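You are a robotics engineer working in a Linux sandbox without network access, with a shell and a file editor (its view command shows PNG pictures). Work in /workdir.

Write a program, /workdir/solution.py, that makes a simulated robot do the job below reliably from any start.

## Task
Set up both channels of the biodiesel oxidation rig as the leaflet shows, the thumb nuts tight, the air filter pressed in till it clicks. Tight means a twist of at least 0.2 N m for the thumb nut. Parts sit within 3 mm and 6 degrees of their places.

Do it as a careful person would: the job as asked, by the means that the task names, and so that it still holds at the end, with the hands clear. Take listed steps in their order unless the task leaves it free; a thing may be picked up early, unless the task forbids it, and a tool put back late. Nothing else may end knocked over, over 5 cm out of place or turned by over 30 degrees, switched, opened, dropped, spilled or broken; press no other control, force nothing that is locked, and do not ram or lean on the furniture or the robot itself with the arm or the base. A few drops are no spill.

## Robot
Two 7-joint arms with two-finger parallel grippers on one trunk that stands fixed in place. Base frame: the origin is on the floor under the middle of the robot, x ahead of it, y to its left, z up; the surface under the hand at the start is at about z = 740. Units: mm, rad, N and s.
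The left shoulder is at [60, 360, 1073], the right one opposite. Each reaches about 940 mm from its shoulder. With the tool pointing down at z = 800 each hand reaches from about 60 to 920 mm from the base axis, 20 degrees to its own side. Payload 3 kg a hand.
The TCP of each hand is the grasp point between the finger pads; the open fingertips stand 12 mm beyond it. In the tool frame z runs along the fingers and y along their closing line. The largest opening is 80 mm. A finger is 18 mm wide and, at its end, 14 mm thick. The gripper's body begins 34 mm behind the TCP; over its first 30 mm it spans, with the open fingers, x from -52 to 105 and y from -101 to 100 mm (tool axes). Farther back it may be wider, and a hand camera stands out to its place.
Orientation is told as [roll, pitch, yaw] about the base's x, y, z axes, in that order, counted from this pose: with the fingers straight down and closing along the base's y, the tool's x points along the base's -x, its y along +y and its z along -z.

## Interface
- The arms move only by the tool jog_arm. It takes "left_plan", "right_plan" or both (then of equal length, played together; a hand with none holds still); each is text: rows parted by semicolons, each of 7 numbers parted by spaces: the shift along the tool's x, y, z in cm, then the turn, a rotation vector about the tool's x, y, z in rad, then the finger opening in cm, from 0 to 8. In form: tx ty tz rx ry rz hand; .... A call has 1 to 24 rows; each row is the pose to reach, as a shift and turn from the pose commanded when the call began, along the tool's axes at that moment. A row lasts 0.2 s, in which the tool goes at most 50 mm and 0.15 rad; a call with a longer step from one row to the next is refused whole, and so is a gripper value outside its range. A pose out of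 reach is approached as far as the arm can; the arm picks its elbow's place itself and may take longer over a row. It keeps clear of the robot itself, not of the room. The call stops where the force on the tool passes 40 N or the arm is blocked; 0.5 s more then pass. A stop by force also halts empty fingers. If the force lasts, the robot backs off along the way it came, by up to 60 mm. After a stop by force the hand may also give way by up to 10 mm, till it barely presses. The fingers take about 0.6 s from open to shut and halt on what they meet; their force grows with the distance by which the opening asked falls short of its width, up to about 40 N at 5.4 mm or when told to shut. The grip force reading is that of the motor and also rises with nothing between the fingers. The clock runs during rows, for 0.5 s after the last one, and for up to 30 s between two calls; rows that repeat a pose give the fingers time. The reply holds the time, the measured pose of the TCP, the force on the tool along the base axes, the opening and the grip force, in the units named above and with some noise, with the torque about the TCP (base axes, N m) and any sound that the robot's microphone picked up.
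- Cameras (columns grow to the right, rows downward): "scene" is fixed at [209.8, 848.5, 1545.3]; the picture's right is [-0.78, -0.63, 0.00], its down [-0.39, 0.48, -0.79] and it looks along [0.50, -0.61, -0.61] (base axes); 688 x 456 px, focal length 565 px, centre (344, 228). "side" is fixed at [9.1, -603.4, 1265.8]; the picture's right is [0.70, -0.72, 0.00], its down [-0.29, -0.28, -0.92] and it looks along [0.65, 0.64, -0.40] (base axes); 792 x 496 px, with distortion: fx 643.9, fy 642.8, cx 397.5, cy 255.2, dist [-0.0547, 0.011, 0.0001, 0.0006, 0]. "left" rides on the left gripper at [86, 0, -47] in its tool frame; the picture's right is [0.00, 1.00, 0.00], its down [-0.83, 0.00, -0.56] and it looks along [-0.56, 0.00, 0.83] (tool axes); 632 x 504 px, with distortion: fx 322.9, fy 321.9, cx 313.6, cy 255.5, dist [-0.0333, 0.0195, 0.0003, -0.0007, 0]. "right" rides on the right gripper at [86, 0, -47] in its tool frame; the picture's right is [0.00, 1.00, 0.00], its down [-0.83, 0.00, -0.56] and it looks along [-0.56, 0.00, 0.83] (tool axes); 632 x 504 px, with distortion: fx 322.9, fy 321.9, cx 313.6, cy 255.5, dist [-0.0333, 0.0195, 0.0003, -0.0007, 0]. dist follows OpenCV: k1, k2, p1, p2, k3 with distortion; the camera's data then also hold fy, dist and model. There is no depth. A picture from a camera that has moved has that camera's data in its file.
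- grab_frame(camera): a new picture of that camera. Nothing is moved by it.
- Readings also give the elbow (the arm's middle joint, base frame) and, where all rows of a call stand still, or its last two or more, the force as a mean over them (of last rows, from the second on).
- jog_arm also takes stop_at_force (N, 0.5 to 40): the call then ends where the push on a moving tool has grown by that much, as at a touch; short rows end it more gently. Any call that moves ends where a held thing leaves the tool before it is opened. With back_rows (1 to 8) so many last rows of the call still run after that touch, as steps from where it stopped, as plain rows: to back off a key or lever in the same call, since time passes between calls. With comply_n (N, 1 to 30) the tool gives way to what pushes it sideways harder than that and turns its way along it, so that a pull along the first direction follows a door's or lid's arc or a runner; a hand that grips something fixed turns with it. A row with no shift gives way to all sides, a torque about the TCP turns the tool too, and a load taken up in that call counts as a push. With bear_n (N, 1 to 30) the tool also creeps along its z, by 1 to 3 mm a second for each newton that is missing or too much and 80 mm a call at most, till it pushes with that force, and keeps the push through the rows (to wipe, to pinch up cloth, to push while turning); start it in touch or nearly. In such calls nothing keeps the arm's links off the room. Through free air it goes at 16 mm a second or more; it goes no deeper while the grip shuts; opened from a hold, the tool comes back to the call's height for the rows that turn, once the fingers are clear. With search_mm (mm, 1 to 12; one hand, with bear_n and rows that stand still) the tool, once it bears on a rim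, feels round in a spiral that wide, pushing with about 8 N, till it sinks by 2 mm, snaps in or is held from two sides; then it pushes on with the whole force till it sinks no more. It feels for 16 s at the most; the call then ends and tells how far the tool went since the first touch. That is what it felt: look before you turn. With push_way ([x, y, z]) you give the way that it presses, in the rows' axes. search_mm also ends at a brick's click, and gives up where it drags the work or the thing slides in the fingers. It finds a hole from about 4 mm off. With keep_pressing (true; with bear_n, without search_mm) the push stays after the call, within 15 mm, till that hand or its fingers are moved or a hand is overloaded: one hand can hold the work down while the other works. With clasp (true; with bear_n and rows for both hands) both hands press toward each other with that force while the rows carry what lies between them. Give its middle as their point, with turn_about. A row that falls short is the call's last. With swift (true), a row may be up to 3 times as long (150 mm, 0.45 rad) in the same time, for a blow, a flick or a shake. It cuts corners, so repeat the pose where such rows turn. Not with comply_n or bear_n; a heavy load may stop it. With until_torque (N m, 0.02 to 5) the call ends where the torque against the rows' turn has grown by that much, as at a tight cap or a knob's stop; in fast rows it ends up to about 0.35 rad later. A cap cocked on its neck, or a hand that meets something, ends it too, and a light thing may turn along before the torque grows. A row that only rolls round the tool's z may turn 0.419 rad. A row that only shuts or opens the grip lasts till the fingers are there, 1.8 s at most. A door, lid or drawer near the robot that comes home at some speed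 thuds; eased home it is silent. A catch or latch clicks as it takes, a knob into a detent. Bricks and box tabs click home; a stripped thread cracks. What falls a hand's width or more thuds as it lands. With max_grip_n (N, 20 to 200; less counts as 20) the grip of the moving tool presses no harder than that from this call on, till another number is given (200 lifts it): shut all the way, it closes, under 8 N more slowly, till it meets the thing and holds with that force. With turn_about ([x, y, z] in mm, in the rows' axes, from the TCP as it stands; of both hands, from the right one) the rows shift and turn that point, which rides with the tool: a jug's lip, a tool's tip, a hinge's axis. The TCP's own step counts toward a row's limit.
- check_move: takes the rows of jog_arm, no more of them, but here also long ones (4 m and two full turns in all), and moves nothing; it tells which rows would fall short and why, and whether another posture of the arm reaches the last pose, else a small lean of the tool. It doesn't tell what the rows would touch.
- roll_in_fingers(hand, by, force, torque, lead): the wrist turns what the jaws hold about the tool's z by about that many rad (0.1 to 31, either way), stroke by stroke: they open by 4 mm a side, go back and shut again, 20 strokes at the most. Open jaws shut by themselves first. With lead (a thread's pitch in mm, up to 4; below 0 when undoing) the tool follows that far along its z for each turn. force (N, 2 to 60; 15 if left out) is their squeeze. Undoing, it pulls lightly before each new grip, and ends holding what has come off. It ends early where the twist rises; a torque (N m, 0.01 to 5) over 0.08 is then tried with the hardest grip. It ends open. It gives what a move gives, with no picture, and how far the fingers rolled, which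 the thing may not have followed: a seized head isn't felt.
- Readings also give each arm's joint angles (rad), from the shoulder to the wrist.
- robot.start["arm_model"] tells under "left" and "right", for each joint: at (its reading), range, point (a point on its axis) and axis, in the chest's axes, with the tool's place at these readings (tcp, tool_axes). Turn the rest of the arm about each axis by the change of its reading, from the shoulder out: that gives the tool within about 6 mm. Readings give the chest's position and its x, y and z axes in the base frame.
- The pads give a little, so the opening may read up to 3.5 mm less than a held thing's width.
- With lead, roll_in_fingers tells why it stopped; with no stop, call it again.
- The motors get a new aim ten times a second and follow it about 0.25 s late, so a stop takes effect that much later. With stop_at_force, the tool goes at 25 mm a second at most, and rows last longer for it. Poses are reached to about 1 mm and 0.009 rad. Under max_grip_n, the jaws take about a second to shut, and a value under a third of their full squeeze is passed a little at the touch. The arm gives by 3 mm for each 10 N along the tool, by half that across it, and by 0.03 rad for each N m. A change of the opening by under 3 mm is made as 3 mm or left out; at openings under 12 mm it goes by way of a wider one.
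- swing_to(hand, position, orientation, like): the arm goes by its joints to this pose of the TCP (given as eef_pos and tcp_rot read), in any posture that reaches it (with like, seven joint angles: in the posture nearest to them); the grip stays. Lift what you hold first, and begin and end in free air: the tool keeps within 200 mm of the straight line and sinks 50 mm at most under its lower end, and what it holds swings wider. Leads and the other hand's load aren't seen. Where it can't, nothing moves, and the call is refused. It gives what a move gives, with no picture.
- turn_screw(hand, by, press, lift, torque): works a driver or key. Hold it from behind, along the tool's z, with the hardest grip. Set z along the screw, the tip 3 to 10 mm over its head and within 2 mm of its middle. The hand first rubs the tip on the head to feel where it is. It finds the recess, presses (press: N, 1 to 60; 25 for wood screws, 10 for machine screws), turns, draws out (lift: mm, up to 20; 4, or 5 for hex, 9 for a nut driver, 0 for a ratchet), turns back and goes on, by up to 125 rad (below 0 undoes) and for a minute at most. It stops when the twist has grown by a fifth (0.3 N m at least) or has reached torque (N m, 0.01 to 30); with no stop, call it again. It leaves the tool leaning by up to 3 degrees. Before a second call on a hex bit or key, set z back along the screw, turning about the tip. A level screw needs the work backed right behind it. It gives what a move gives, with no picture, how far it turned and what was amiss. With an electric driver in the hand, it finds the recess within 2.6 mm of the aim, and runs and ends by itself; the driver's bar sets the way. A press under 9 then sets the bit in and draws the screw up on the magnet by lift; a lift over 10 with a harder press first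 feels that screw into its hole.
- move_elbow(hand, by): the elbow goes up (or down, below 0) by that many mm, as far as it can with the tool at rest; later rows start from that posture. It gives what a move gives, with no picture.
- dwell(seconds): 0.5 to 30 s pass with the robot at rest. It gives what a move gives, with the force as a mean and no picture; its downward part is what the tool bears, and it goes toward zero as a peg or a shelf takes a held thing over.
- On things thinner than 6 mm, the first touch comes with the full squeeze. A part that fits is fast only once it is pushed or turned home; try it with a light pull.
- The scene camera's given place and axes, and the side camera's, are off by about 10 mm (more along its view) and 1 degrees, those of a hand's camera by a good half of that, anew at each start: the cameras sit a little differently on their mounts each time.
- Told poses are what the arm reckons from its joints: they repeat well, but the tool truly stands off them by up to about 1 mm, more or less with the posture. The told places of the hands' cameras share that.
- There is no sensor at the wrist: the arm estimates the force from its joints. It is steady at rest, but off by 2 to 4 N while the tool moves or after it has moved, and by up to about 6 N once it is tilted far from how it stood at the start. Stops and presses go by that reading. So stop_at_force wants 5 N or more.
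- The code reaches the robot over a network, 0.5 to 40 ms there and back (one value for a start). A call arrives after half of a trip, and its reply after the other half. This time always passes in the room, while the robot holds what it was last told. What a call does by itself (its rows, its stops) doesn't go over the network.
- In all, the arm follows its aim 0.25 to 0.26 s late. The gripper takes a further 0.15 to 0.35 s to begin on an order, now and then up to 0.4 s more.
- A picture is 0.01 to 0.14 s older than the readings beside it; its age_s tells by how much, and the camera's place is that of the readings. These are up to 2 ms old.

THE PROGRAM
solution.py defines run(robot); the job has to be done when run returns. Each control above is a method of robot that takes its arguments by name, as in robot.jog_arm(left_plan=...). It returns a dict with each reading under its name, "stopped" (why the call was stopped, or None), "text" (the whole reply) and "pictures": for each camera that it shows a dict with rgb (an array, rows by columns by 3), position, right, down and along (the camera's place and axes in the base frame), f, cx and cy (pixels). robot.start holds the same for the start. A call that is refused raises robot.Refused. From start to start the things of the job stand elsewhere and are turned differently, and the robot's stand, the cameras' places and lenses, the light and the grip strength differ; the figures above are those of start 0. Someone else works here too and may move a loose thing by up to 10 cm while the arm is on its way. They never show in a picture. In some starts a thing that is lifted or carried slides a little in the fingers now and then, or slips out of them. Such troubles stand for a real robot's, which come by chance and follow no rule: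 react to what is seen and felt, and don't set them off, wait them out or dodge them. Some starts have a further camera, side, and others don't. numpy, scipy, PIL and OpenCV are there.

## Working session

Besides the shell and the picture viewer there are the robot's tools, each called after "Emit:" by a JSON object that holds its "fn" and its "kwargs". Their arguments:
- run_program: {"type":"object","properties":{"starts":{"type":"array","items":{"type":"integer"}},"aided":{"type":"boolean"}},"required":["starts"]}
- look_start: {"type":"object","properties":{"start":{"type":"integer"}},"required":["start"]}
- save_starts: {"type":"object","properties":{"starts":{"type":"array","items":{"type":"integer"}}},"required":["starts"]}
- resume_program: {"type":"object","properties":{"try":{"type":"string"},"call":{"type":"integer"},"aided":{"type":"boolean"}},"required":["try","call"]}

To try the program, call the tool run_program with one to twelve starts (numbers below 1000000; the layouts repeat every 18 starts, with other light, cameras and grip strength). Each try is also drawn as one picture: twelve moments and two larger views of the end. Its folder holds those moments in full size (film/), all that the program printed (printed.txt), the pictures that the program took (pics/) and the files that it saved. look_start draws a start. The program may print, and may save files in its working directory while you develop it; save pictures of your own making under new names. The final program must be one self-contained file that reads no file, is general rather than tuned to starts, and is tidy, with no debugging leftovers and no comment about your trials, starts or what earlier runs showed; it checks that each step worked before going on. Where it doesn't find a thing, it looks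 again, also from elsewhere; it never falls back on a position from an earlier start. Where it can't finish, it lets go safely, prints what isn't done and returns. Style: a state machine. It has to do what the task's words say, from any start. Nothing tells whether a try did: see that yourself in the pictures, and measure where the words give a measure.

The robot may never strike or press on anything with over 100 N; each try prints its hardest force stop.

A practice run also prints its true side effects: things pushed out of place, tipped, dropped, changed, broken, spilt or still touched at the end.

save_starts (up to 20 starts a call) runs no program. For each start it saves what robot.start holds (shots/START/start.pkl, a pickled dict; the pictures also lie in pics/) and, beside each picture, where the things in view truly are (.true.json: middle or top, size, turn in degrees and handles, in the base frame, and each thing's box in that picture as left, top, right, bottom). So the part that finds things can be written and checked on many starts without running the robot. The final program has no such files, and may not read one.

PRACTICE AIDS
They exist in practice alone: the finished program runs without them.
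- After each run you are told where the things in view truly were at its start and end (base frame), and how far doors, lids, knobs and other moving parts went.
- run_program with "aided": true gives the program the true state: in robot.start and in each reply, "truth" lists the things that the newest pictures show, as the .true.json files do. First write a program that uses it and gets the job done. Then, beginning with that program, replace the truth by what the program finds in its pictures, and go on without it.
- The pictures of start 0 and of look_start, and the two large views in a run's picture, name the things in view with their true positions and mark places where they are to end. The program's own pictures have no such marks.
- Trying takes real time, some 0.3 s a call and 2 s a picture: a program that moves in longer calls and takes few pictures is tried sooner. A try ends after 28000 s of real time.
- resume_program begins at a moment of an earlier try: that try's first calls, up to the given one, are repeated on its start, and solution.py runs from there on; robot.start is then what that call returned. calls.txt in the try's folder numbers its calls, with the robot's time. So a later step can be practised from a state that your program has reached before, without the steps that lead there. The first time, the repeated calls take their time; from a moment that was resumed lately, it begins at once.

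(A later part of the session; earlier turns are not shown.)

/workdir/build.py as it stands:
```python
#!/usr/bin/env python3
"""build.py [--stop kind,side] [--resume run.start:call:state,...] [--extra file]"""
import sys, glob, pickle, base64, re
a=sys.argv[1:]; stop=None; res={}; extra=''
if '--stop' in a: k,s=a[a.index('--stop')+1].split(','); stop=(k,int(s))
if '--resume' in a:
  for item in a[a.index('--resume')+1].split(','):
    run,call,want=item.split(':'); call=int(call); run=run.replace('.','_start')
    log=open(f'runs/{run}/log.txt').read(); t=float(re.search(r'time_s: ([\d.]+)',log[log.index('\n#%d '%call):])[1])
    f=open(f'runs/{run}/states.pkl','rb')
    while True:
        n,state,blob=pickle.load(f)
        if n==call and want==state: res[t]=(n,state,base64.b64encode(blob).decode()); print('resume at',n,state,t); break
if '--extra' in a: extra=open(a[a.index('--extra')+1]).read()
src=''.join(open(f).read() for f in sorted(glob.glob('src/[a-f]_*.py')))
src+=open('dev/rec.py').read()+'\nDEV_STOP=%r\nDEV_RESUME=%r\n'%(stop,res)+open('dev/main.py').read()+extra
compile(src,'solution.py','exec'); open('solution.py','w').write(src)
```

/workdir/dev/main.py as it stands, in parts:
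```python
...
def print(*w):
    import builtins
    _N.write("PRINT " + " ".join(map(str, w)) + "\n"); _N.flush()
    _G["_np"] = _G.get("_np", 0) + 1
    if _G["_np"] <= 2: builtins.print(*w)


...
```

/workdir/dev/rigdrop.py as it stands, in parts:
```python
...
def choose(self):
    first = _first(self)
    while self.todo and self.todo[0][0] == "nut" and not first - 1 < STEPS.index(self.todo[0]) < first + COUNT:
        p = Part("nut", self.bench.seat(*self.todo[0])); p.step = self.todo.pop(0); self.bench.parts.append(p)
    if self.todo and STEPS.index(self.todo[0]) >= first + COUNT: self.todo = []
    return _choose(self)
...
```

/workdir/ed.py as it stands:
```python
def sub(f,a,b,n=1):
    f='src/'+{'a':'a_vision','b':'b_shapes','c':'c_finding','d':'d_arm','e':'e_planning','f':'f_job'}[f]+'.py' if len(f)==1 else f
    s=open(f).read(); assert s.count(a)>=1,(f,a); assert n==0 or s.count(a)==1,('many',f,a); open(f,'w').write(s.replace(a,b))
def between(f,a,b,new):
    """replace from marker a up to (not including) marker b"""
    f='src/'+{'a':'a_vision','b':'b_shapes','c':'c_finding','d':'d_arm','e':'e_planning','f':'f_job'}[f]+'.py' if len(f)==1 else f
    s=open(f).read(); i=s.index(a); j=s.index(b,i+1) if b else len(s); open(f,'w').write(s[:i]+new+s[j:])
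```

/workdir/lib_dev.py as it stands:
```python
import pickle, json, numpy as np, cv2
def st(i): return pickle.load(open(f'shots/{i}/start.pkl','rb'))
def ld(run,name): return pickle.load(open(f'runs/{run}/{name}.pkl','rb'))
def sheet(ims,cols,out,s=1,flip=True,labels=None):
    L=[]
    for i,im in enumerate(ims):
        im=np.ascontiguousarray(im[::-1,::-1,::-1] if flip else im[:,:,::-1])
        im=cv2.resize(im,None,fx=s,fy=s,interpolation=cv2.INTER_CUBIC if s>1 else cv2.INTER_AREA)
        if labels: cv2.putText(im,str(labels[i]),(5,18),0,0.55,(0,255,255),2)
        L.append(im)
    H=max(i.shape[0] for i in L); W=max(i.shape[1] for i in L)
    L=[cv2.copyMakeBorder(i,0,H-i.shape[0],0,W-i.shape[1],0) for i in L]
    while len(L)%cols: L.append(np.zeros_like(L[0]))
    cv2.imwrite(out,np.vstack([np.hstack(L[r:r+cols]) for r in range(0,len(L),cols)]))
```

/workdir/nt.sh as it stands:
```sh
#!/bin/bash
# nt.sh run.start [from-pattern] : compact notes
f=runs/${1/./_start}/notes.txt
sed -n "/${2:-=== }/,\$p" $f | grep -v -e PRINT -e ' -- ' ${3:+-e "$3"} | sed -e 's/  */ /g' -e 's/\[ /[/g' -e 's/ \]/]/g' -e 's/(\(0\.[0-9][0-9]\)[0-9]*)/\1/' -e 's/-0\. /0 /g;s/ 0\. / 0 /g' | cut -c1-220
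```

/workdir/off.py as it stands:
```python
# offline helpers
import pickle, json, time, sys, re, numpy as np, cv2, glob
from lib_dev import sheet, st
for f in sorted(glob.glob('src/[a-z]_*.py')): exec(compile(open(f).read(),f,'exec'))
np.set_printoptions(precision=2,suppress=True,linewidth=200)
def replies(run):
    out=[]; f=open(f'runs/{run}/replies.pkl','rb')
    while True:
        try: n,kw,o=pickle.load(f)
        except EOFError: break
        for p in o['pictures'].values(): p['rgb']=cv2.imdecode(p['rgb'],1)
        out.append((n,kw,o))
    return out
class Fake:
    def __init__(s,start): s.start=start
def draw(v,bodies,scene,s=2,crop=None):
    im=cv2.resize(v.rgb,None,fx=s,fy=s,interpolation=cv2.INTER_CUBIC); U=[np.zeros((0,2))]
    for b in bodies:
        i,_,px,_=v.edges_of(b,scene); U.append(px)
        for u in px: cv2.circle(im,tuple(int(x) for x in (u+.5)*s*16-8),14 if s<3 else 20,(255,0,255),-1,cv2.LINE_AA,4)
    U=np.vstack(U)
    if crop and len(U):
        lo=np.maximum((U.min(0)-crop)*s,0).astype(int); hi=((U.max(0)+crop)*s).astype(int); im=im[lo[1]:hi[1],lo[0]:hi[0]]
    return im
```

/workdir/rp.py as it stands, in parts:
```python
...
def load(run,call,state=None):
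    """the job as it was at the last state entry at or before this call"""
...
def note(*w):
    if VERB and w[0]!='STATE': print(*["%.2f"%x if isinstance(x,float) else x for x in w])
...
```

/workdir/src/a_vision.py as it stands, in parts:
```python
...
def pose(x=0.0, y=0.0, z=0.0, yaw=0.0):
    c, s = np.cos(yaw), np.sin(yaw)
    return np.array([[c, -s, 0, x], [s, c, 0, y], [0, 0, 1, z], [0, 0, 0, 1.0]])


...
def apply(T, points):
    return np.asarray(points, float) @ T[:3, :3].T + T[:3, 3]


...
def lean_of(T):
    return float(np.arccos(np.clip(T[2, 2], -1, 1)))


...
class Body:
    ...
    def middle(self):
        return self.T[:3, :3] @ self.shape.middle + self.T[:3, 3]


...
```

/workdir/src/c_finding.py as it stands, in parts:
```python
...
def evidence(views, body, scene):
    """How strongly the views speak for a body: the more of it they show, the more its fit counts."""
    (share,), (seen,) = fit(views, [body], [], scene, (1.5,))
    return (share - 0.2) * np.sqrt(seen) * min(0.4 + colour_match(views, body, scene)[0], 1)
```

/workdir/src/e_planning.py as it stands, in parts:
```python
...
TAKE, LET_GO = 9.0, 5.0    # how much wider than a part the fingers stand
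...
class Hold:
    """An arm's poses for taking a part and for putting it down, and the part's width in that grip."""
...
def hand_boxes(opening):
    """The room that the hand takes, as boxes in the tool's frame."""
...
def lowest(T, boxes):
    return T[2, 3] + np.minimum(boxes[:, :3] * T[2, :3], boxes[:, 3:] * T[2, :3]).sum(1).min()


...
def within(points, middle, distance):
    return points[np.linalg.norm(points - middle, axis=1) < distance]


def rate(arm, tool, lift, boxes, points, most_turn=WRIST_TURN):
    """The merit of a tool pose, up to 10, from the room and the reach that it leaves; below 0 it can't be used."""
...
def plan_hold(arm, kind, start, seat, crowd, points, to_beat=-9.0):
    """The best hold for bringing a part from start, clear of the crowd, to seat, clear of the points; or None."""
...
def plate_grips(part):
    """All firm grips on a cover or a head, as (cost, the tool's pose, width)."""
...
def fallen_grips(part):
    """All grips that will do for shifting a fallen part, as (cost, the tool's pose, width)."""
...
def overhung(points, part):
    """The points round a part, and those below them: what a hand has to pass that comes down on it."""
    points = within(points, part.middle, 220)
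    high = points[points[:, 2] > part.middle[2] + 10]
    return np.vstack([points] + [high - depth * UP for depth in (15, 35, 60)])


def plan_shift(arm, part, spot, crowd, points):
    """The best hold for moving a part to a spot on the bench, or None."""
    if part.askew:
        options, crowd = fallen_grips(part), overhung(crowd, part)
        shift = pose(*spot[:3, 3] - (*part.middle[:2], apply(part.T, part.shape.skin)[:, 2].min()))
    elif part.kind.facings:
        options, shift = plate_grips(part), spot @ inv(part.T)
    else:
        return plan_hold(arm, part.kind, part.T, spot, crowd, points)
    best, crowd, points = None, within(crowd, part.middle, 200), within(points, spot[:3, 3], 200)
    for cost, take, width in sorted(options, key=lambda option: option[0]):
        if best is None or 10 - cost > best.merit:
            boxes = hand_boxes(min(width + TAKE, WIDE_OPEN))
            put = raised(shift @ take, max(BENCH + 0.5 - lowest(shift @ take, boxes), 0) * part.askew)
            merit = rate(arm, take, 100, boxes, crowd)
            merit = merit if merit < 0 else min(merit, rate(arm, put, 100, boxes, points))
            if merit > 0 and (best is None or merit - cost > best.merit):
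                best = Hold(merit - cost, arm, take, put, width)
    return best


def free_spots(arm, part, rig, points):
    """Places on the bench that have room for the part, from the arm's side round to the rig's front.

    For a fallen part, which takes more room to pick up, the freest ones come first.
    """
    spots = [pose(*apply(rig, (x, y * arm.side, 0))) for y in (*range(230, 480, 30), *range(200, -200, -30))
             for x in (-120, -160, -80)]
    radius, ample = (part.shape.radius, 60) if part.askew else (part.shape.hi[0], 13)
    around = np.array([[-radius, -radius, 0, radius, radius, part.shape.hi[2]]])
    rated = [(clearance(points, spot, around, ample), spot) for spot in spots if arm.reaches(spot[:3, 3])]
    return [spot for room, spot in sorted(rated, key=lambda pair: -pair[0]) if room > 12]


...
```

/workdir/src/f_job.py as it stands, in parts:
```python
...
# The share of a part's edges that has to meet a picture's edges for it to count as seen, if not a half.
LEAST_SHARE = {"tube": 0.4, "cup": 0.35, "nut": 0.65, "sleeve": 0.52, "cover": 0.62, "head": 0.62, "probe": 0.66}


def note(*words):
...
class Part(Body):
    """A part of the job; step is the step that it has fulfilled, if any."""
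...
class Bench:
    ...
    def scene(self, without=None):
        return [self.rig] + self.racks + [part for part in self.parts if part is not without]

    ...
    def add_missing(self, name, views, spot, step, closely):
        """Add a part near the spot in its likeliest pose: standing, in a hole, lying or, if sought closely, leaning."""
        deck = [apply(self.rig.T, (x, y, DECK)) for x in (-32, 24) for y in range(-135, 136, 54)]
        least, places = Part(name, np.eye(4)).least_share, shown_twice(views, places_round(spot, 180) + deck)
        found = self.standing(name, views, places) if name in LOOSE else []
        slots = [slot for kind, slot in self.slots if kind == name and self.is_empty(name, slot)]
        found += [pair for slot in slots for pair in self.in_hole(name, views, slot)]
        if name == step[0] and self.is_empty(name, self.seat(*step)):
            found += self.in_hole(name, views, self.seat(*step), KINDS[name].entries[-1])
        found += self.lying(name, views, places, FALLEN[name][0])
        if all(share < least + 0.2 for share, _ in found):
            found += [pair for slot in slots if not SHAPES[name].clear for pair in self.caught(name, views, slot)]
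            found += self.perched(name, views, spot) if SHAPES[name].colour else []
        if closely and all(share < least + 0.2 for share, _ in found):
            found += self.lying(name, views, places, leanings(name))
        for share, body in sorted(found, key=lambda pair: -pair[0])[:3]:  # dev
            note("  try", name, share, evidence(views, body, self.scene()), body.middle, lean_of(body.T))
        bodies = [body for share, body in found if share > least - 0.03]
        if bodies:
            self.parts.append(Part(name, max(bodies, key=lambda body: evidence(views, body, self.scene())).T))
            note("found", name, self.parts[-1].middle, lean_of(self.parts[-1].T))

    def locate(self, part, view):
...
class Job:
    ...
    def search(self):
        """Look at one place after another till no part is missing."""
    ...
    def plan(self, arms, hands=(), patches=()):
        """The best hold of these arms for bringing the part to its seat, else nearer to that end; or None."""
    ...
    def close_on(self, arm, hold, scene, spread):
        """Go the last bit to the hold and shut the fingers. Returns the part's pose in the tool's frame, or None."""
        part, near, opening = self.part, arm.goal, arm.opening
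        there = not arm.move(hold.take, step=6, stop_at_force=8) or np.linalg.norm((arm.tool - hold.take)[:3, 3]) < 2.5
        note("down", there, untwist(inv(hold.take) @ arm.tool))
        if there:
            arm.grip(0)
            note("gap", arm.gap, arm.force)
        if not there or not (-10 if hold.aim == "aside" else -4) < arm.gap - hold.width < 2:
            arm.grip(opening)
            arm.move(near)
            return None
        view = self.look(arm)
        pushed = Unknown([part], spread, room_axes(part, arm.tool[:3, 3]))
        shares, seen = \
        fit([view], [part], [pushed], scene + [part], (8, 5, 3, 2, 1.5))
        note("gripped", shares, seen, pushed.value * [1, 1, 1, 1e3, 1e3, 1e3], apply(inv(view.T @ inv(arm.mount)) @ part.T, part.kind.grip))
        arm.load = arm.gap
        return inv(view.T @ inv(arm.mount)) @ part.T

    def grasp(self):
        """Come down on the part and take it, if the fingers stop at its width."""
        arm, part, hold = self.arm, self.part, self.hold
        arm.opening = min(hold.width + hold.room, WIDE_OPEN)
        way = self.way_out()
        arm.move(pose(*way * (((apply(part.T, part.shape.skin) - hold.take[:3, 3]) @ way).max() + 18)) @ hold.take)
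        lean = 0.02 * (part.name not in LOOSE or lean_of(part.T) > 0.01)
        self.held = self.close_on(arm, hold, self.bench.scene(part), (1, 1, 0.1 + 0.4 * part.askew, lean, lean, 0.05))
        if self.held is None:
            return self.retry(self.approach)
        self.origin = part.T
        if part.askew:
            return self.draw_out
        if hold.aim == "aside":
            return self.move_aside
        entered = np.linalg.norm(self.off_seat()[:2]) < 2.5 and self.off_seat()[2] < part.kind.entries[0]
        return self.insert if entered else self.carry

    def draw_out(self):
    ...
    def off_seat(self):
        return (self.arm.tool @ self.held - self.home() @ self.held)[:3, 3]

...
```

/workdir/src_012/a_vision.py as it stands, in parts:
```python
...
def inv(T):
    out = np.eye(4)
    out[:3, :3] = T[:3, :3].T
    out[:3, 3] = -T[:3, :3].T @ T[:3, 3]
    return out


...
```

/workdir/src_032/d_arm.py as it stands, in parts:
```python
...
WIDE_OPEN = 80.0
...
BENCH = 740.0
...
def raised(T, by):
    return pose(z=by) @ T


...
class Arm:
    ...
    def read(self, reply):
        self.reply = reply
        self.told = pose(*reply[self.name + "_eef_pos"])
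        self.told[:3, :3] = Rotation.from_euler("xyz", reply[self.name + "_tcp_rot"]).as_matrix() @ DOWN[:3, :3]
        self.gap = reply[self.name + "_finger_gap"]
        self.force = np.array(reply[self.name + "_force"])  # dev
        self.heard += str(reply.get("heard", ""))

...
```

```bash
cd /workdir && ./nt.sh 036.6 "=== \[('nut', -1)" | cut -c1-170 | head -80; grep -n -A3 -E "^#(354|355) " runs/036_start6/log.txt | cut -c1-400
```

```text
=== [('nut', -1)] call 333 t=701
 333 plan nut right seat 7.83 [549.9 97.57 755.74] 0.74 [723.84 -27.99 896.74] 1.52 0.00
 335 look [-0.04 0.09 -0.07 -0.13 -0.14 -0.09] [0.74 0 0.] [23. 0 0.]
 335 refit 1.00 82.00 [0. 0 0.]
 335 located 1.00 [0.2 0.53 0 0. 0 0.]
 337 down True [-0.04 0.24 -0.18 0 0 0.]
 338 gap 24.80 [0.6 -0.6 -0.6]
 339 look [0. 0 0. 0 0. 0.] [0. 0 0.] [0. 0 0.]
 339 gripped [0.89] [57.] [-0.23 -0.19 0 0 0. -0.27] [0.16 -0.36 0.09]
 340 DROP nut [0.35 -77.36 164.37]
 342 SETBACK 1 recover
 342 SETBACK 2 search
 344 look [-0.1 -0.01 -0.06 0.26 -0.7 0.02] [0.74 0.89 0.81] [417. 47. 85.]
 346 look [-0.12 -0.04 -0.28 0.09 -0.24 -0.08] [0.71 1. 0.93] [338. 3. 28.]
 348 look [0.04 -0.04 0.12 0.38 -0.28 0.33] [0.79 0 0.74] [432. 0 63.]
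 348 search ['nut'] [723.97 -27.88 824.74] 3
 348 try nut 0.98 12.27 [723.77 -28.11 895.18] 0.00
 348 try nut 0.44 3.31 [724.46 -235.72 747.3] 3.13
 348 try nut 0.43 3.27 [723.02 -237.41 747.1] 3.13
 348 found nut [723.77 -28.11 895.18] 0.00
=== [('nut', -1)] call 348 t=725
 348 plan nut right seat 7.83 [723.78 -28.12 904.18] 0.48 [723.84 -27.99 896.74] 1.52 0.00
 350 look [-0.2 -0.19 -0.13 0.59 -0.73 -0.11] [0.79 0.88 0.62] [368. 28. 78.]
 350 refit 0.96 83.00 [0. 0 0.]
 350 located 0.96 [-0.05 0.08 0 1.84 -2.51 0.]
 352 down True [-0.57 0.12 0.64 0 0 -0.]
 353 gap 24.70 [0.2 -0.9 0.5]
 354 look [-0.07 -0.05 -0.12 0.27 -0.54 -0.04] [0.64 0.75 0.66] [321. 12. 71.]
 354 gripped [0.98] [55.] [0.08 0.01 0 0. 0 0.09] [0.59 -0.28 -0.46]
 355 BLOCKED row 1 steps farther than a row can; nothing moved None
 355 SETBACK 3 back_off
=== [('nut', -1)] call 360 t=748
 360 plan nut right seat 7.83 [723.76 -28.06 904.19] 0.48 [723.84 -27.99 896.74] 1.52 0.00
 362 look [-0.06 -0.09 -0.12 0.35 -0.48 -0.] [0.78 0.9 0.61] [369. 29. 78.]
 362 refit 0.98 83.00 [0. 0 0.]
 362 located 0.98 [-0.03 -0.06 -0.01 1.25 -1.51 -0.]
 364 down True [0.16 -0.63 -0.23 0 0 -0.]
 365 gap 24.70 [-1.4 2.9 -0.9]
 366 look [0.01 -0.05 -0.15 0.3 -0.47 0.] [0.62 0.76 0.66] [325. 13. 71.]
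 366 gripped [0.98] [55.] [0.08 0.07 0 0. 0 0.11] [-0.19 -0.27 -0.03]
 367 BLOCKED row 1 steps farther than a row can; nothing moved None
 367 SETBACK 4 back_off
 370 look [0.15 0.04 -0.17 -0.16 0.2 -0.09] [0.87 0.85 0.] [200. 13. 0.]
 370 in hand 0.95 0.95 [0.01 -0.01 0.04 0.03 -0.45 0.] [-0.01 -0.01 0.05 0.02 -2.12 -0.] 
 371 hover [0.04 -0.27 14.92]
 372 lowered True [-0.09 0.13 7.92] [0.4 1. 0.5]
 376 pulled [0 -0.1 -0.] [-9.2 -3.1 -5.2] [-1.02 1.19 5.42] None
 380 rolled 16.00 False 1.74 [-0.42 0.09 0.83] 
 382 rolled 15.71 False -1.39 [-0.63 0.62 -0.67] 
 384 rolled 1.64 True -2.18 [-0.53 -0.08 -0.87] 
 387 look [-0.01 -0.05 -0.17 0.23 -0.31 -0.13] [0.88 0.85 0.67] [298. 13. 66.]
 387 check 0.96 82.00 [-0.04 -0.04 0.01 1.79 -0.34 -0.]
=== [('nut', 1)] call 387 t=943
6077:#354 grab_frame {'camera': 'right'}
6078-taken
6079-STOPPED=None KEYS=['taken']
6080-
6081:#355 jog_arm {'right_plan': '6 rows .. 0.01060 0.04181 1.28527 0.00037 0.00401 -1.04679 0.00000', 'stop_at_force': 8}
6082-
6083-#356 jog_arm {'right_plan': '3 rows .. -0.01200 0.00654 -4.49998 -0.00000 0.00000 -0.00000 0.00000'}
6084-time_s: 741.2
```

```bash
cd /workdir && for s in 0 1 2 3 4 5 6 7; do echo "## $s"; grep -B3 -E " found " runs/036_start$s/notes.txt | awk '/ try /{if(!t)t=$0} / found /{print t; t=""}' | sed -e 's/  */ /g' | cut -c1-100; done
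```

```text
## 0
 41 try filter 0.83 13.12 [ 781.04 -165.43 793.4 ] 1.58
 115 try filter 0.89 13.75 [ 788.77 -162.39 793.1 ] 1.59
 121 try filter 0.87 13.58 [ 788.74 -162.41 793.14] 1.58
 127 try filter 0.85 13.01 [ 788.73 -162.41 793.15] 1.59
 133 try filter 0.86 13.31 [ 788.73 -162.37 793.15] 1.59
 139 try filter 0.86 13.38 [ 788.79 -162.42 793.18] 1.58
## 1
 65 try probe 0.89 10.22 [686.64 50.38 792.25] 0.00
 91 try sleeve 0.63 6.93 [766.65 245.56 803.57] 1.54
 91 try head 0.98 16.36 [ 592.15 -110.91 747.5 ] 0.00
 101 try sleeve 0.57 5.31 [895.08 444.31 761.62] 1.53
 132 try sleeve 0.56 3.72 [887.7 772.69 761.96] 1.77
 140 try sleeve 0.60 5.82 [861.65 541.09 777.18] 2.24
 151 try sleeve 0.51 6.02 [894.07 497.72 761.51] 1.49
 212 try sleeve 0.52 5.40 [783.69 243.08 804.52] 1.50
 222 try sleeve 0.55 4.59 [592.56 99.73 774.56] 0.75
 230 try sleeve 0.55 5.26 [810.92 229.71 777.77] 0.43
 236 try sleeve 0.50 3.78 [835.13 402.31 774.48] 0.67
 245 try sleeve 0.49 5.57 [895.4 514.43 776.45] 2.27
 268 try sleeve 0.53 4.07 [844.95 459.74 768.38] 3.13
 318 try sleeve 0.51 2.16 [725.93 92. 799.72] 0.00
 327 try sleeve 0.53 3.96 [587.38 -86.75 776.7 ] 2.49
 348 try sleeve 0.51 3.21 [ 787.56 -186.45 803.35] 1.43
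 358 try sleeve 0.55 4.71 [ 585.58 -295.01 762.13] 1.55
 366 try sleeve 0.63 5.81 [668.57 -27.28 817.1 ] 1.56
## 2
 79 try sleeve 0.86 12.53 [724.6 7.65 780.18] 0.01
 107 try sleeve 0.82 11.36 [724.93 91.73 779.76] 0.01
 133 try tube 0.52 5.86 [712.3 -62.95 838.5 ] 1.05
## 3
 107 try tube 0.67 11.91 [711.61 40.89 816.24] 1.60
 131 try tube 0.64 12.37 [ 564.25 -417.28 755.63] 1.56
 178 try tube 0.74 13.51 [724.97 92.19 812.87] 0.00
 204 try cup 0.70 13.63 [725.3 167.23 829.83] 0.00
## 4
 134 try cup 0.77 15.77 [725.17 167.1 830.14] 0.01
 160 try cup 0.40 3.13 [757.74 117.54 819.13] 1.53
 206 try cup 0.42 2.12 [689.69 133.75 830.19] 0.00
 253 try cup 0.46 2.97 [688.45 132.66 830.19] 0.00
 310 try cup 0.44 2.98 [689.38 134.08 830.19] 0.00
 368 try cup 0.44 3.14 [689.34 133.91 830.19] 0.00
 389 try cup 0.48 3.16 [780.67 -33.21 819.65] 1.57
 398 try cup 0.37 2.30 [732.87 212.14 833.43] 0.16
 408 try cup 0.39 2.81 [719.31 -57.95 819.85] 1.58
 417 try cup 0.34 2.97 [694.95 117.28 836.11] 2.23
 426 try cup 0.32 2.13 [775.49 257.48 893.55] 1.39
 436 try cup 0.39 1.69 [740.21 59.44 837.95] 2.59
 464 try cup 0.41 3.44 [751.78 -16.87 819.78] 1.58
## 5
 189 try cover 0.89 15.40 [ 662.41 -331.32 752.37] 2.89
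 203 try cover 0.74 13.62 [ 630.92 -237.69 752.14] 2.90
 250 try cover 0.96 18.83 [712. 179. 876.4] 0.01
 284 try head 0.97 15.70 [693.17 135.12 802.13] 0.19
## 6
 76 try sleeve 0.77 12.82 [ 651.14 -176.37 769.5 ] 0.00
 145 try cup 0.66 12.63 [703.85 357.39 764.65] 1.56
 164 try cup 0.63 12.24 [611.67 488.7 764.2 ] 1.57
 286 try head 0.97 10.86 [535.48 457.21 747.5 ] 0.00
 323 try head 0.96 16.53 [723.36 -5.83 873.09] 0.01
 348 try nut 0.98 12.27 [723.77 -28.11 895.18] 0.00
## 7
 172 try cover 0.88 16.85 [607.41 239.32 751.5 ] 0.00
```

```bash
cd /workdir && ./nt.sh 036.0 "DROP" | grep -v " look " | cut -c1-170 | sed -n 1,50p; python3 show.py v/a.png 3 0.75 0 036.0:38,40,55,60,112,114 2>&1 | tail -1; cat show.py | head -30
```

```text
 33 DROP filter [35.53 -154.4 158.01]
 35 SETBACK 1 recover
 35 SETBACK 2 search
 41 search ['filter'] [762.89 -110.95 825.05] 3
 41 try filter 0.83 13.12 [781.04 -165.43 793.4] 1.58
 41 try filter 0.83 12.99 [781.03 -165.42 793.41] 1.58
 41 try filter 0.69 9.73 [783.49 -175.42 793.] 1.55
 41 found filter [781.04 -165.43 793.4] 1.58
=== [('filter', 0)] call 41 t=72
 41 plan nut left aside 6.91 [573.42 50.06 756.05] -0.52 [646.01 279.42 756.05] 1.52 0.00
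 44 refit 0.96 83.00 [0. 0 0.]
 44 located 0.96 [-0.31 0.09 0 0. 0 0.]
 46 down True [0.35 -0.09 0.02 0 0 0.]
 47 gap 23.50 [1.7 -0.4 0.1]
 48 gripped [1.] [52.] [0.16 -0.09 0 0. 0 -0.06] [-0.06 0.14 0.24]
 53 SETBACK 3 choose
=== [('filter', 0)] call 53 t=126
 53 plan filter right aside -1.23 [781.8 -164.28 798.41] 0.10 [565.76 0.86 756.36] 0.10 0.01
 56 refit 0.86 81.00 [0. 0 0.]
 56 located 0.86 [0.04 0.28 -0.13 2.21 -1.04 -0.01]
 58 down True [-0.1 -0.78 0.05 0 0. -0.]
 59 gap 57.60 [0.3 -1.2 0.3]
 61 SETBACK 4 approach
 64 refit 0.82 80.00 [1.5 1.5 0.]
 64 located 0.82 [-0.03 -1.33 -0.36 -0.9 0.31 -0.37]
 66 down True [-0.35 0.09 -0.21 0 0 0.]
 67 gap 57.60 [0.3 -1.7 0.2]
 69 SETBACK 5 approach
 72 refit 0.84 91.00 [6. 3. 0.]
 72 located 0.84 [0.15 -7.34 -0.82 -20.56 -5.58 -0.09]
 72 SETBACK 6 choose
=== [('filter', 0)] call 72 t=182
 72 plan nut left aside 9.22 [628.19 86.5 756.05] -3.05 [646.23 339.42 756.05] -0.27 0.00
 77 refit 0.93 73.00 [0. 0 0.]
 77 located 0.93 [-0.04 0.09 0 0. 0 0.]
 79 down True [0.53 -0.02 0.35 0 0 -0.01]
 80 gap 25.00 [1.1 -0.4 0.2]
 81 gripped [0.] [0.] [0. 0 0. 0 0. 0.] [-0.18 -0.22 -0.46]
 86 SETBACK 7 choose
=== [('filter', 0)] call 86 t=240
 86 plan head left aside 4.23 [605.02 -96.95 756.93] -2.76 [566.02 502.19 756.93] -0.32 0.20
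 89 refit 0.97 160.00 [0. 0 0.]
 89 located 0.97 [0.05 0.03 0 0. 0 -0.95]
 89 review cup 0.28 41.00
 91 down True [0.2 0.42 -0.04 0 0 0.]
 92 gap 60.20 [2.5 0.2 -0.2]
 93 gripped [0.98] [142.] [0.98 -0.48 -0.01 0 0. 0.34] [-4.84 -11.43 -0.98]
 98 SETBACK 8 choose
=== [('filter', 0)] call 98 t=293
 98 plan sleeve right aside 9.99 [685.39 -180.44 800.05] 0.26 [643.69 -360.57 800.05] -0.00 0.00
IndexError: list index out of range
# show.py out cols scale crop run.start:call,call ...
import sys,re,pickle,cv2,numpy as np
from lib_dev import sheet
def reps(r):
    out=[]; f=open(f'runs/{r}/replies.pkl','rb')
    while True:
        try: out.append(pickle.load(f))
        except EOFError: break
    n0=int(re.search(r'#(\d+)',open(f'runs/{r}/log.txt').read())[1])-1
    return {n0+i:o for i,o in enumerate(out)}
if __name__=='__main__':
  out,cols,s,crop=sys.argv[1],int(sys.argv[2]),float(sys.argv[3]),sys.argv[4]
  ims=[];L=[]
  for a in sys.argv[5:]:
    r,cs=a.split(':'); R=reps(r.replace('.','_start'))
    for c in cs.split(','):
        im=cv2.imdecode(list(R[int(c)][2]['pictures'].values())[0]['rgb'],1)
        if crop!='-':
            x0,y0,x1,y1=map(int,crop.split(',')); im=im[y0:y1,x0:x1]
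        ims.append(im); L.append(r+':'+c)
  sheet(ims,cols,out,s,flip=False,labels=L)
```

```bash
cd /workdir && cat > evd.py <<'EOF'
import re,glob,numpy as np,collections
out=collections.defaultdict(list)
for f in sorted(glob.glob('runs/0[1-9]*/notes.txt')):
    L=open(f).read().split('\n')
    for i,l in enumerate(L):
        m=re.match(r'\s*(\d+) found (\w+) \[(.*)\] ([\d.]+)',l)
        if not m: continue
        p=np.array(m[3].split(),float); ev=None; allv=[]
        for k in range(i-3,i):
            t=re.match(r'\s*\d+\s+try (\w+) ([\d.]+) ([-\d.]+) \[(.*)\]',L[k])
            if t and t[1]==m[2]:
                allv.append(float(t[3]))
                if np.linalg.norm(np.array(t[4].split(),float)-p)<3: ev=max(ev or 0,float(t[3]))
        if not allv: continue
        res='?'; on=False
        for k in range(i+1,min(i+80,len(L))):
            if re.search(r' plan ',L[k]): on=' plan '+m[2] in L[k]
            if ' found '+m[2] in L[k]: res='again'; break
            if on and ' gripped ' in L[k]: res='OK'; break
        out[m[2]].append((ev or max(allv),ev is not None,res,f[5:-10].replace('_start','.')+':'+m[1]))
for n,v in out.items():
    print(n,' '.join('%s%.1f%s'%('' if e else '>',ev,{'OK':'+','again':'a','?':'?'}[r])+(' (%s)'%w if ev<9.5 and r!='again' and not w.startswith('036') else '') for ev,e,r,w in sorted(v)))
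EOF
python3 evd.py
```

```text
filter 13.0a 13.1? 13.3a 13.4? 13.6a 13.8a 13.9+ 14.5+
probe 3.0? (019.7:457) 4.0a 4.1a 4.6a 4.7a 4.7a 4.8a 4.9a 5.0? (019.7:189) 5.0a 5.3a 5.3a 5.3a 5.7a 7.2+ (019.11:165) 7.3a 7.7+ (021.11:195) 7.8a 8.0a 8.0? (020.7:143) 8.5? (019.11:182) 8.6? (024.7:69) 8.9a 9.6a 9.6a 9.8+ 10.2+ 10.2+ 10.6?
tube >5.9+ 10.9+ 11.9+ 12.4+ 13.0+ 13.5+ 14.0+ 14.5+
cup 2.1a 2.3a 2.4a 2.9a 3.0a 3.1a 3.1a 3.2a 3.3a 3.4a 3.4? 4.2a 6.9a 12.2+ 12.3+ 12.6+ 12.8+ 13.3? 13.6+ 13.9+ 14.2? 15.1+ 15.8+
cover 13.7+ 15.4+ 16.3? 16.9+ 17.2+ 17.5+ 17.7+ 18.4+ 18.4+ 18.8+ 19.1+
head 10.9+ 12.3+ 15.7+ 16.4? 16.4+ 16.5+ 16.6+ 16.9+ 16.9+ 17.2+ 17.8+ 19.0+
lance 14.9+
electrode 10.4+ 10.6+ 11.5+ 11.8+ 11.9+
sleeve 2.2a 3.2a 3.8a 4.0a 4.1a 4.6a 4.7a 5.2a 5.3a 5.3+ 5.6a 5.8? 5.8a 6.0a 6.6a 6.9a 11.0+ 11.4+ 12.5+ 12.6+ 12.8+ 12.8+
bridge 14.9+
nut 10.7+ 11.5+ 11.6+ 12.1+ 12.3+
```

```bash
cd /workdir && ./nt.sh 036.1 "DROP sleeve" | grep -v -e " look " -e refit -e " try " -e "review" -e patches | cut -c1-150 | sed -n 1,75p; python3 show.py v/a.png 3 0.7 - 036.1:87,89,91
```

```text
 83 DROP sleeve [-14.19 -94.32 165.9]
 85 SETBACK 1 recover
 85 SETBACK 2 search
 91 search ['sleeve'] [710.94 -43.46 824.81] 3
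 91 found sleeve [766.65 245.56 803.57] 1.54
 91 found head [592.15 -110.91 747.5] 0.00
=== [('sleeve', -1)] call 91 t=166
 91 plan sleeve left aside -4.82 [767.28 235.7 824.33] -1.58 [566.88 510.59 783.01] -1.58 0.40
 95 located 0.17 [0.21 -6.02 -6.48 -21.07 -0.11 -0.91]
 95 SETBACK 3 search
 101 search ['sleeve'] [766.65 245.56 764.81] 3
 101 found sleeve [895.08 444.31 761.62] 1.53
=== [('sleeve', -1)] call 101 t=216
 101 plan sleeve left seat 5.53 [688.05 245.73 799.81] 1.00 [724.94 8.05 809.81] 1.09 0.00
 103 located 0.85 [-0.05 -0.03 0 0. 0 0.]
 103 standing sleeve 0.51 [830.77 350.77 740. 0 0. 0.] False
 105 down True [0.67 -0.7 -0.34 0 0 -0.]
 106 gap 45.50 [-0.5 0.5 0.6]
 107 gripped [0.8] [116.] [0.1 -0.06 0.02 0 0. -0.32] [-1.09 0.09 0.32]
 109 in hand 0.91 0.78 [0.1 0.04 -0.15 0.17 -2.97 -0.05] [0. 0.05 -0.09 0.04 -11.07 -0.08] 
 110 hover [-0.1 -0.07 49.26]
 111 lowered True [0.33 -0.47 0.26] [0.4 0.8 0.5]
 114 check 0.91 94.00 [0.06 -0.31 0.16 5.01 -3.6 -0.]
=== [('sleeve', 1)] call 114 t=268
 114 plan sleeve left aside -1.73 [898.45 445.69 781.52] -2.51 [569.62 521.84 781.93] -2.51 0.40
 118 located 0.19 [0.32 1.29 -6.52 22.08 -0.68 0.93]
 118 SETBACK 1 search
 120 search ['sleeve'] [895.08 444.31 764.81] 1
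 126 search ['sleeve'] [766. 424.94 764.81] 3
 132 search ['sleeve'] [766.39 574.94 764.81] 3
 132 found sleeve [650.55 750.96 761.79] 1.56
=== [('sleeve', 1)] call 132 t=325
 132 plan sleeve left over 9.83 [643.32 748.97 761.71] 0.27 [643.32 748.97 761.71] 0.27 0.01
 134 located 0.08 [-0.07 -4.57 7.76 10.21 -0.49 0.06]
 134 SETBACK 2 search
 140 search ['sleeve'] [650.55 750.96 764.81] 3
 140 found sleeve [861.65 541.09 777.18] 2.24
=== [('sleeve', 1)] call 140 t=350
 140 plan sleeve left over 6.62 [867.4 542.36 781.83] -2.92 [867.4 542.36 781.83] -2.92 0.40
 142 located 0.12 [-2.71 -7.58 -3.43 0.76 -1.18 -0.45]
 142 SETBACK 3 search
 145 search ['sleeve'] [861.65 541.09 764.81] 1
 151 search ['sleeve'] [766.39 574.94 764.81] 3
 151 found sleeve [894.07 497.72 761.51] 1.49
=== [('sleeve', 1)] call 151 t=400
 151 plan sleeve left over 4.46 [887.18 513.74 763.27] -1.19 [887.18 513.74 763.27] -1.19 0.29
 153 located 0.19 [-0.3 7.51 3.13 -3.8 0.76 -0.84]
 153 SETBACK 4 search
 155 search ['sleeve'] [894.07 497.72 764.81] 1
 161 search ['sleeve'] [766. 424.94 764.81] 3
 167 search ['sleeve'] [766.39 574.94 764.81] 3
 173 search ['sleeve'] [765.62 274.94 764.81] 3
 179 search ['sleeve'] [606. 425.35 764.81] 3
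 181 search ['sleeve'] [894.07 497.72 764.81] 1
 187 search ['sleeve'] [606.39 575.35 764.81] 3
 193 search ['sleeve'] [605.62 275.35 764.81] 3
 199 search ['sleeve'] [765.24 124.94 824.81] 3
 205 search ['sleeve'] [605.24 125.35 764.81] 3
 212 search ['sleeve'] [764.85 -25.06 824.81] 3
 212 found sleeve [781.49 243.43 804.08] 1.53
=== [('sleeve', 1)] call 212 t=652
 212 plan sleeve left aside -3.52 [783.47 233.73 824.83] -1.47 [568.23 510.75 782.77] -1.47 0.40
 216 located 0.19 [0.07 2.73 -1.54 14.8 -0.25 0.88]
 216 SETBACK 5 search
 222 search ['sleeve'] [781.49 243.43 764.81] 3
 222 found sleeve [592.56 99.73 774.56] 0.75
=== [('sleeve', 1)] call 222 t=701
 222 plan sleeve left seat 5.79 [571.77 99.78 796.87] -0.48 [725.15 92.05 809.81] -1.09 0.00
 224 located 0.20 [-3.8 0.57 3.62 11.14 -4. 8.46]
 224 SETBACK 6 search
 230 search ['sleeve'] [592.56 99.73 764.81] 3
 230 found sleeve [810.92 229.71 777.77] 0.43
=== [('sleeve', 1)] call 230 t=744
 230 SETBACK 7 search
 236 search ['sleeve'] [810.92 229.71 764.81] 3
```

View /workdir/v/a.png

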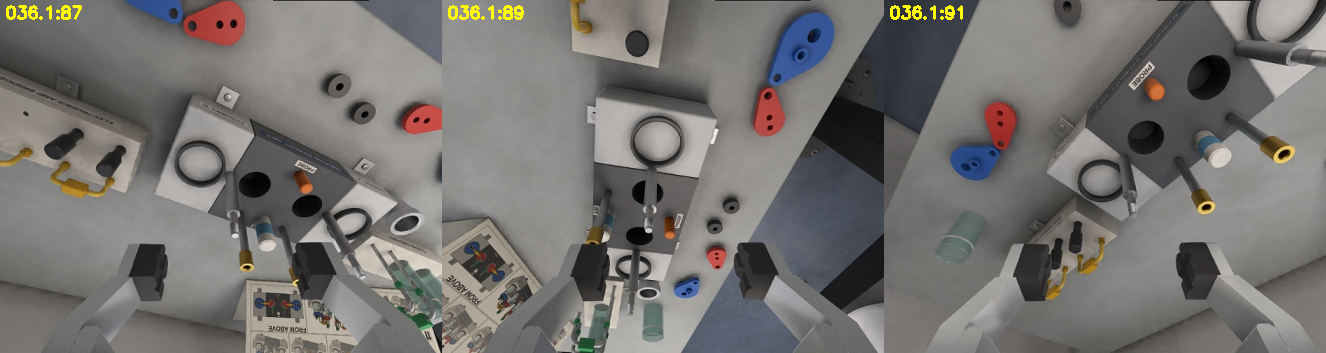

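```bash
cd /workdir && ./nt.sh 036.3 "120 plan" | grep -v -e " look " -e " try " -e "review" -e patches | cut -c1-150 | sed -n 1,12p; echo; ./nt.sh 036.5 "189 plan" | grep -v -e " look " -e " try " -e "review" -e patches | cut -c1-150 | sed -n 1,18p; echo;  ./nt.sh 036.6 "156 plan" | grep -v -e " look " -e " try " -e "review" -e patches | cut -c1-150 | sed -n 1,10p; ./nt.sh 036.5 "157 DROP" | grep -e search -e try | cut -c1-120 | head -20
```

```text
 120 plan tube right over 8.80 [563.73 -419.07 756.35] -2.54 [563.73 -419.07 756.35] -2.54 0.01
 124 refit 0.36 279.00 [1.5 1.5 0.]
 124 located 0.36 [-0.38 2.63 -2.03 16.69 5.66 -1.31]
 124 SETBACK 4 search
 131 search ['tube'] [563.69 -419.1 764.78] 3
 131 found tube [564.25 -417.28 755.63] 1.56
=== [('tube', -1)] call 131 t=268
 131 plan tube right over 9.22 [564.29 -417.25 755.63] -2.49 [564.29 -417.25 755.63] -2.49 0.01
 133 refit 0.53 279.00 [0. 1.5 0.]
 133 located 0.53 [0.05 0.8 -0.89 -2.93 -2.13 1.3]
 137 down True [-0.19 -0.39 -0.29 0 0 -0.]
 138 gap 30.70 [-1.7 0.2 1.5]

 189 plan cover right over 8.73 [666.16 -345.67 766.76] -0.08 [666.16 -345.67 766.76] -0.08 0.25
 191 refit 0.95 216.00 [0. 0 0.]
 191 located 0.95 [0.07 -0.06 0.07 4.8 -6.48 8.23]
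 193 down True [0.04 -0.29 -0.25 -0.01 0 -0.]
 194 gap 43.30 [0.3 0.2 1.1]
 195 gripped [0.83] [165.] [-0.11 -0.14 0.02 0.56 -4.58 -4.72] [0.04 -0.04 22.42]
 197 SETBACK 3 recover
 197 SETBACK 4 search
 203 search ['cover'] [634.28 -235.56 765.03] 3
 [621.33 -227.02 762.59]]
 203 found cover [630.92 -237.69 752.27] 2.90
=== [('cover', -1)] call 203 t=407
 203 plan cover right over 8.54 [641.62 -248.06 766.6] 0.53 [641.62 -248.06 766.6] 0.53 0.25
 205 refit 0.97 216.00 [0. 0 0.]
 205 located 0.97 [0.37 0.31 -0.03 7.63 -8.08 2.19]
 207 down True [0.03 0.68 -0.2 0 0 -0.]
 208 gap 43.30 [1.1 1.2 -0.6]
 209 gripped [0.88] [166.] [0.11 -0.04 0.06 -6.27 4.49 1.69] [0.25 -0.13 22.73]

 156 plan cup left over 9.34 [604.65 500.13 763.89] -1.57 [604.65 500.13 763.89] -1.57 0.02
 158 refit 0.34 284.00 [6. 0 0.]
 158 located 0.34 [0.01 -6.06 0.2 5.94 2.33 -4.27]
 158 SETBACK 4 search
 164 search ['cup'] [604.64 489.08 764.74] 3
 164 found cup [611.67 488.7 764.2] 1.57
=== [('cup', 1)] call 164 t=312
 164 plan cup left over 9.33 [611.62 499.75 764.15] -1.57 [611.62 499.75 764.15] -1.57 0.02
 166 refit 0.56 284.00 [0. 0 0.]
 166 located 0.56 [-0.85 0.08 0.17 1.62 28.76 2.13]
 159 SETBACK 2 search
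 165 search ['cover'] [688.68 -98.04 825.03] 3
 165 try cover 0.43 4.40 [653.43 -288.71 775.75] 0.99
 165 try cover 0.39 3.69 [652.57 -296.85 775.37] 2.02
 165 try cover 0.37 3.20 [636.74 -302.05 775.12] 1.07
 171 search ['cover'] [765.21 -24.56 825.03] 3
 177 search ['cover'] [765.09 -174.56 765.03] 3
 177 try cover 0.38 3.78 [664.35 -319.62 760.57] 2.87
 177 try cover 0.33 2.99 [658.36 -326.82 747.61] 0.20
 177 try cover 0.33 2.66 [661.61 -320.57 759.59] 2.88
 183 search ['cover'] [605.21 -24.44 765.03] 3
 189 search ['cover'] [605.09 -174.44 765.03] 3
 189 try cover 0.89 15.40 [662.41 -331.32 752.37] 2.89
 189 try cover 0.51 6.90 [657.88 -332.3 752.67] 2.90
 189 try cover 0.47 6.20 [660.55 -331.28 752.85] 2.90
 197 SETBACK 4 search
 203 search ['cover'] [634.28 -235.56 765.03] 3
 203 try cover 0.74 13.62 [630.92 -237.69 752.14] 2.90
 203 try cover 0.73 13.71 [630.94 -237.68 752.13] 2.90
 203 try cover 0.73 13.64 [630.94 -237.69 752.15] 2.90
```

```bash
cd /workdir && python3 - <<'EOF'
from ed import *
sub('f','''        bodies = [body for share, body in found if share > least - 0.03]
        if bodies:
            self.parts.append(Part(name, max(bodies, key=lambda body: evidence(views, body, self.scene())).T))
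            note("found", name, self.parts[-1].middle, lean_of(self.parts[-1].T))
''','''        weighed = [(evidence(views, body, self.scene()), body) for share, body in found if share > least - 0.03]
        weight, body = max(weighed, key=lambda pair: pair[0], default=(0, None))
        if weight > LEAST_EVIDENCE:
            self.parts.append(Part(name, body.T))
            note("found", name, self.parts[-1].middle, lean_of(self.parts[-1].T), "evidence", weight)
''')
sub('f','''"probe": 0.66}
''','''"probe": 0.66}
LEAST_EVIDENCE = 7.0
''')
sub('f','''        entered = np.linalg.norm(self.off_seat()[:2]) < 2.5 and self.off_seat()[2] < part.kind.entries[0]
        return self.insert if entered else self.carry
''','''        if np.linalg.norm(self.off_seat()[:2]) < 2.5 and self.off_seat()[2] < part.kind.entries[0]:
            hold.put = hold.take
            return self.insert
        return self.carry
''')
sub('f','''        if not there or not (-10 if hold.aim == "aside" else -4) < arm.gap - hold.width < 2:
''','''        if not there or abs(arm.gap + 1 - hold.width) > (8 if hold.aim == "aside" else 3):
''')
between('e','def plan_shift(','def free_spots(','''def plan_shift(arm, part, spot, crowd, points):
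    """The best hold for moving a part to a spot on the bench, or None."""
    if part.askew:
        options, crowd = fallen_grips(part), overhung(crowd, part)
        foot = pose(*part.middle[:2], apply(part.T, part.shape.skin)[:, 2].min())
        shifts = [pose(*spot[:3, 3], yaw) @ inv(foot) for yaw in np.arange(8) * np.pi / 4]
    elif part.kind.facings:
        options, shifts = plate_grips(part), [spot @ inv(part.T)]
    else:
        return plan_hold(arm, part.kind, part.T, spot, crowd, points)
    best, crowd, points = None, within(crowd, part.middle, 200), within(points, spot[:3, 3], 200)
    for cost, take, width in sorted(options, key=lambda option: option[0]):
        if best and 10 - cost < best.merit:
            break
        boxes = hand_boxes(min(width + TAKE, WIDE_OPEN))
        at_take = rate(arm, take, 100, boxes, crowd)
        for shift in shifts if at_take > 0 else ():
            put = raised(shift @ take, max(BENCH + 0.5 - lowest(shift @ take, boxes), 0) * part.askew)
            merit = min(at_take, rate(arm, put, 100, boxes, points))
            if merit > 0 and (best is None or merit - cost > best.merit):
                best = Hold(merit - cost, arm, take, put, width)
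    return best


''')
EOF
cat > o34.py <<'EOF'
from rp import *
import rp,time
rp.VERB=True
job=load('036.2',127,'search'); t=time.time(); print(job.search().__name__,time.time()-t)
b=job.bench; job.part=b.parts[-1]; print(job.part.name,job.part.middle)
t=time.time(); h=job.plan([job.arms[1],job.arms[-1]]); print(h and (h.merit,h.aim,h.arm.name,h.take[:3,3],h.take[:3,2]),time.time()-t)
for c in (41,115):
  job=load('036.0',c,'choose'); t=time.time(); print(job.choose().__name__,time.time()-t)
EOF
python3 o34.py 2>&1 | grep -v ^look | cut -c1-200
```

```text
search ['tube'] [750.6  180.71 825.01] 3
patches tube [[869.17 160.08 755.9 ]
 [879.76 187.6  775.9 ]]
  try tube 0.52 5.86 [712.3  -62.95 838.5 ] 1.05
  try tube 0.52 3.83 [709.58 -36.61 856.34] 2.80
  try tube 0.52 3.48 [712.85 -36.14 856.38] 2.81
search ['tube'] [764.87 124.86 825.01] 3
patches tube []
  try tube 0.40 2.26 [723.86   8.7  829.7 ] 0.01
Traceback (most recent call last):
  File "/workdir/o34.py", line 4, in <module>
    job=load('036.2',127,'search'); t=time.time(); print(job.search().__name__,time.time()-t)
                                                         ~~~~~~~~~~^^
  File "src/f_job.py", line 426, in search
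    views = self.views_of(spot)
  File "src/f_job.py", line 415, in views_of
    views.append(self.look(arm))
                 ~~~~~~~~~^^^^^
  File "src/f_job.py", line 331, in look
    view = arm.look()
  File "src/d_arm.py", line 109, in look
    picture = self.robot.grab_frame(camera=self.name)["pictures"][self.name]
              ~~~~~~~~~~~~~~~~~~~~~^^^^^^^^^^^^^^^^^^
  File "/workdir/rp.py", line 13, in call
    return s.reply(s.n)
           ~~~~~~~^^^^^
  File "/workdir/rp.py", line 16, in reply
    o=dict(s.R[n][2]); o['pictures']={c:dict(p,rgb=cv2.imdecode(p['rgb'],1)) for c,p in o['pictures'].items()}; return o
           ~~~^^^
KeyError: 2000
```

```bash
cd /workdir && sed -i '/036.2/d;/^b=job/d;/job.plan/d' o34.py && python3 o34.py 2>&1 | grep -v ^look | cut -c1-200
```

```text
plan filter right aside -1.23 [ 781.8  -164.28  798.41] 0.10 [ 643.2  -419.23  756.36] 0.89 0.01
approach 14.97965121269226
miss 83.88543200492859
```

```bash
cd /workdir && python3 build.py --extra dev/rigdrop.py
```

```text
(no output)
```

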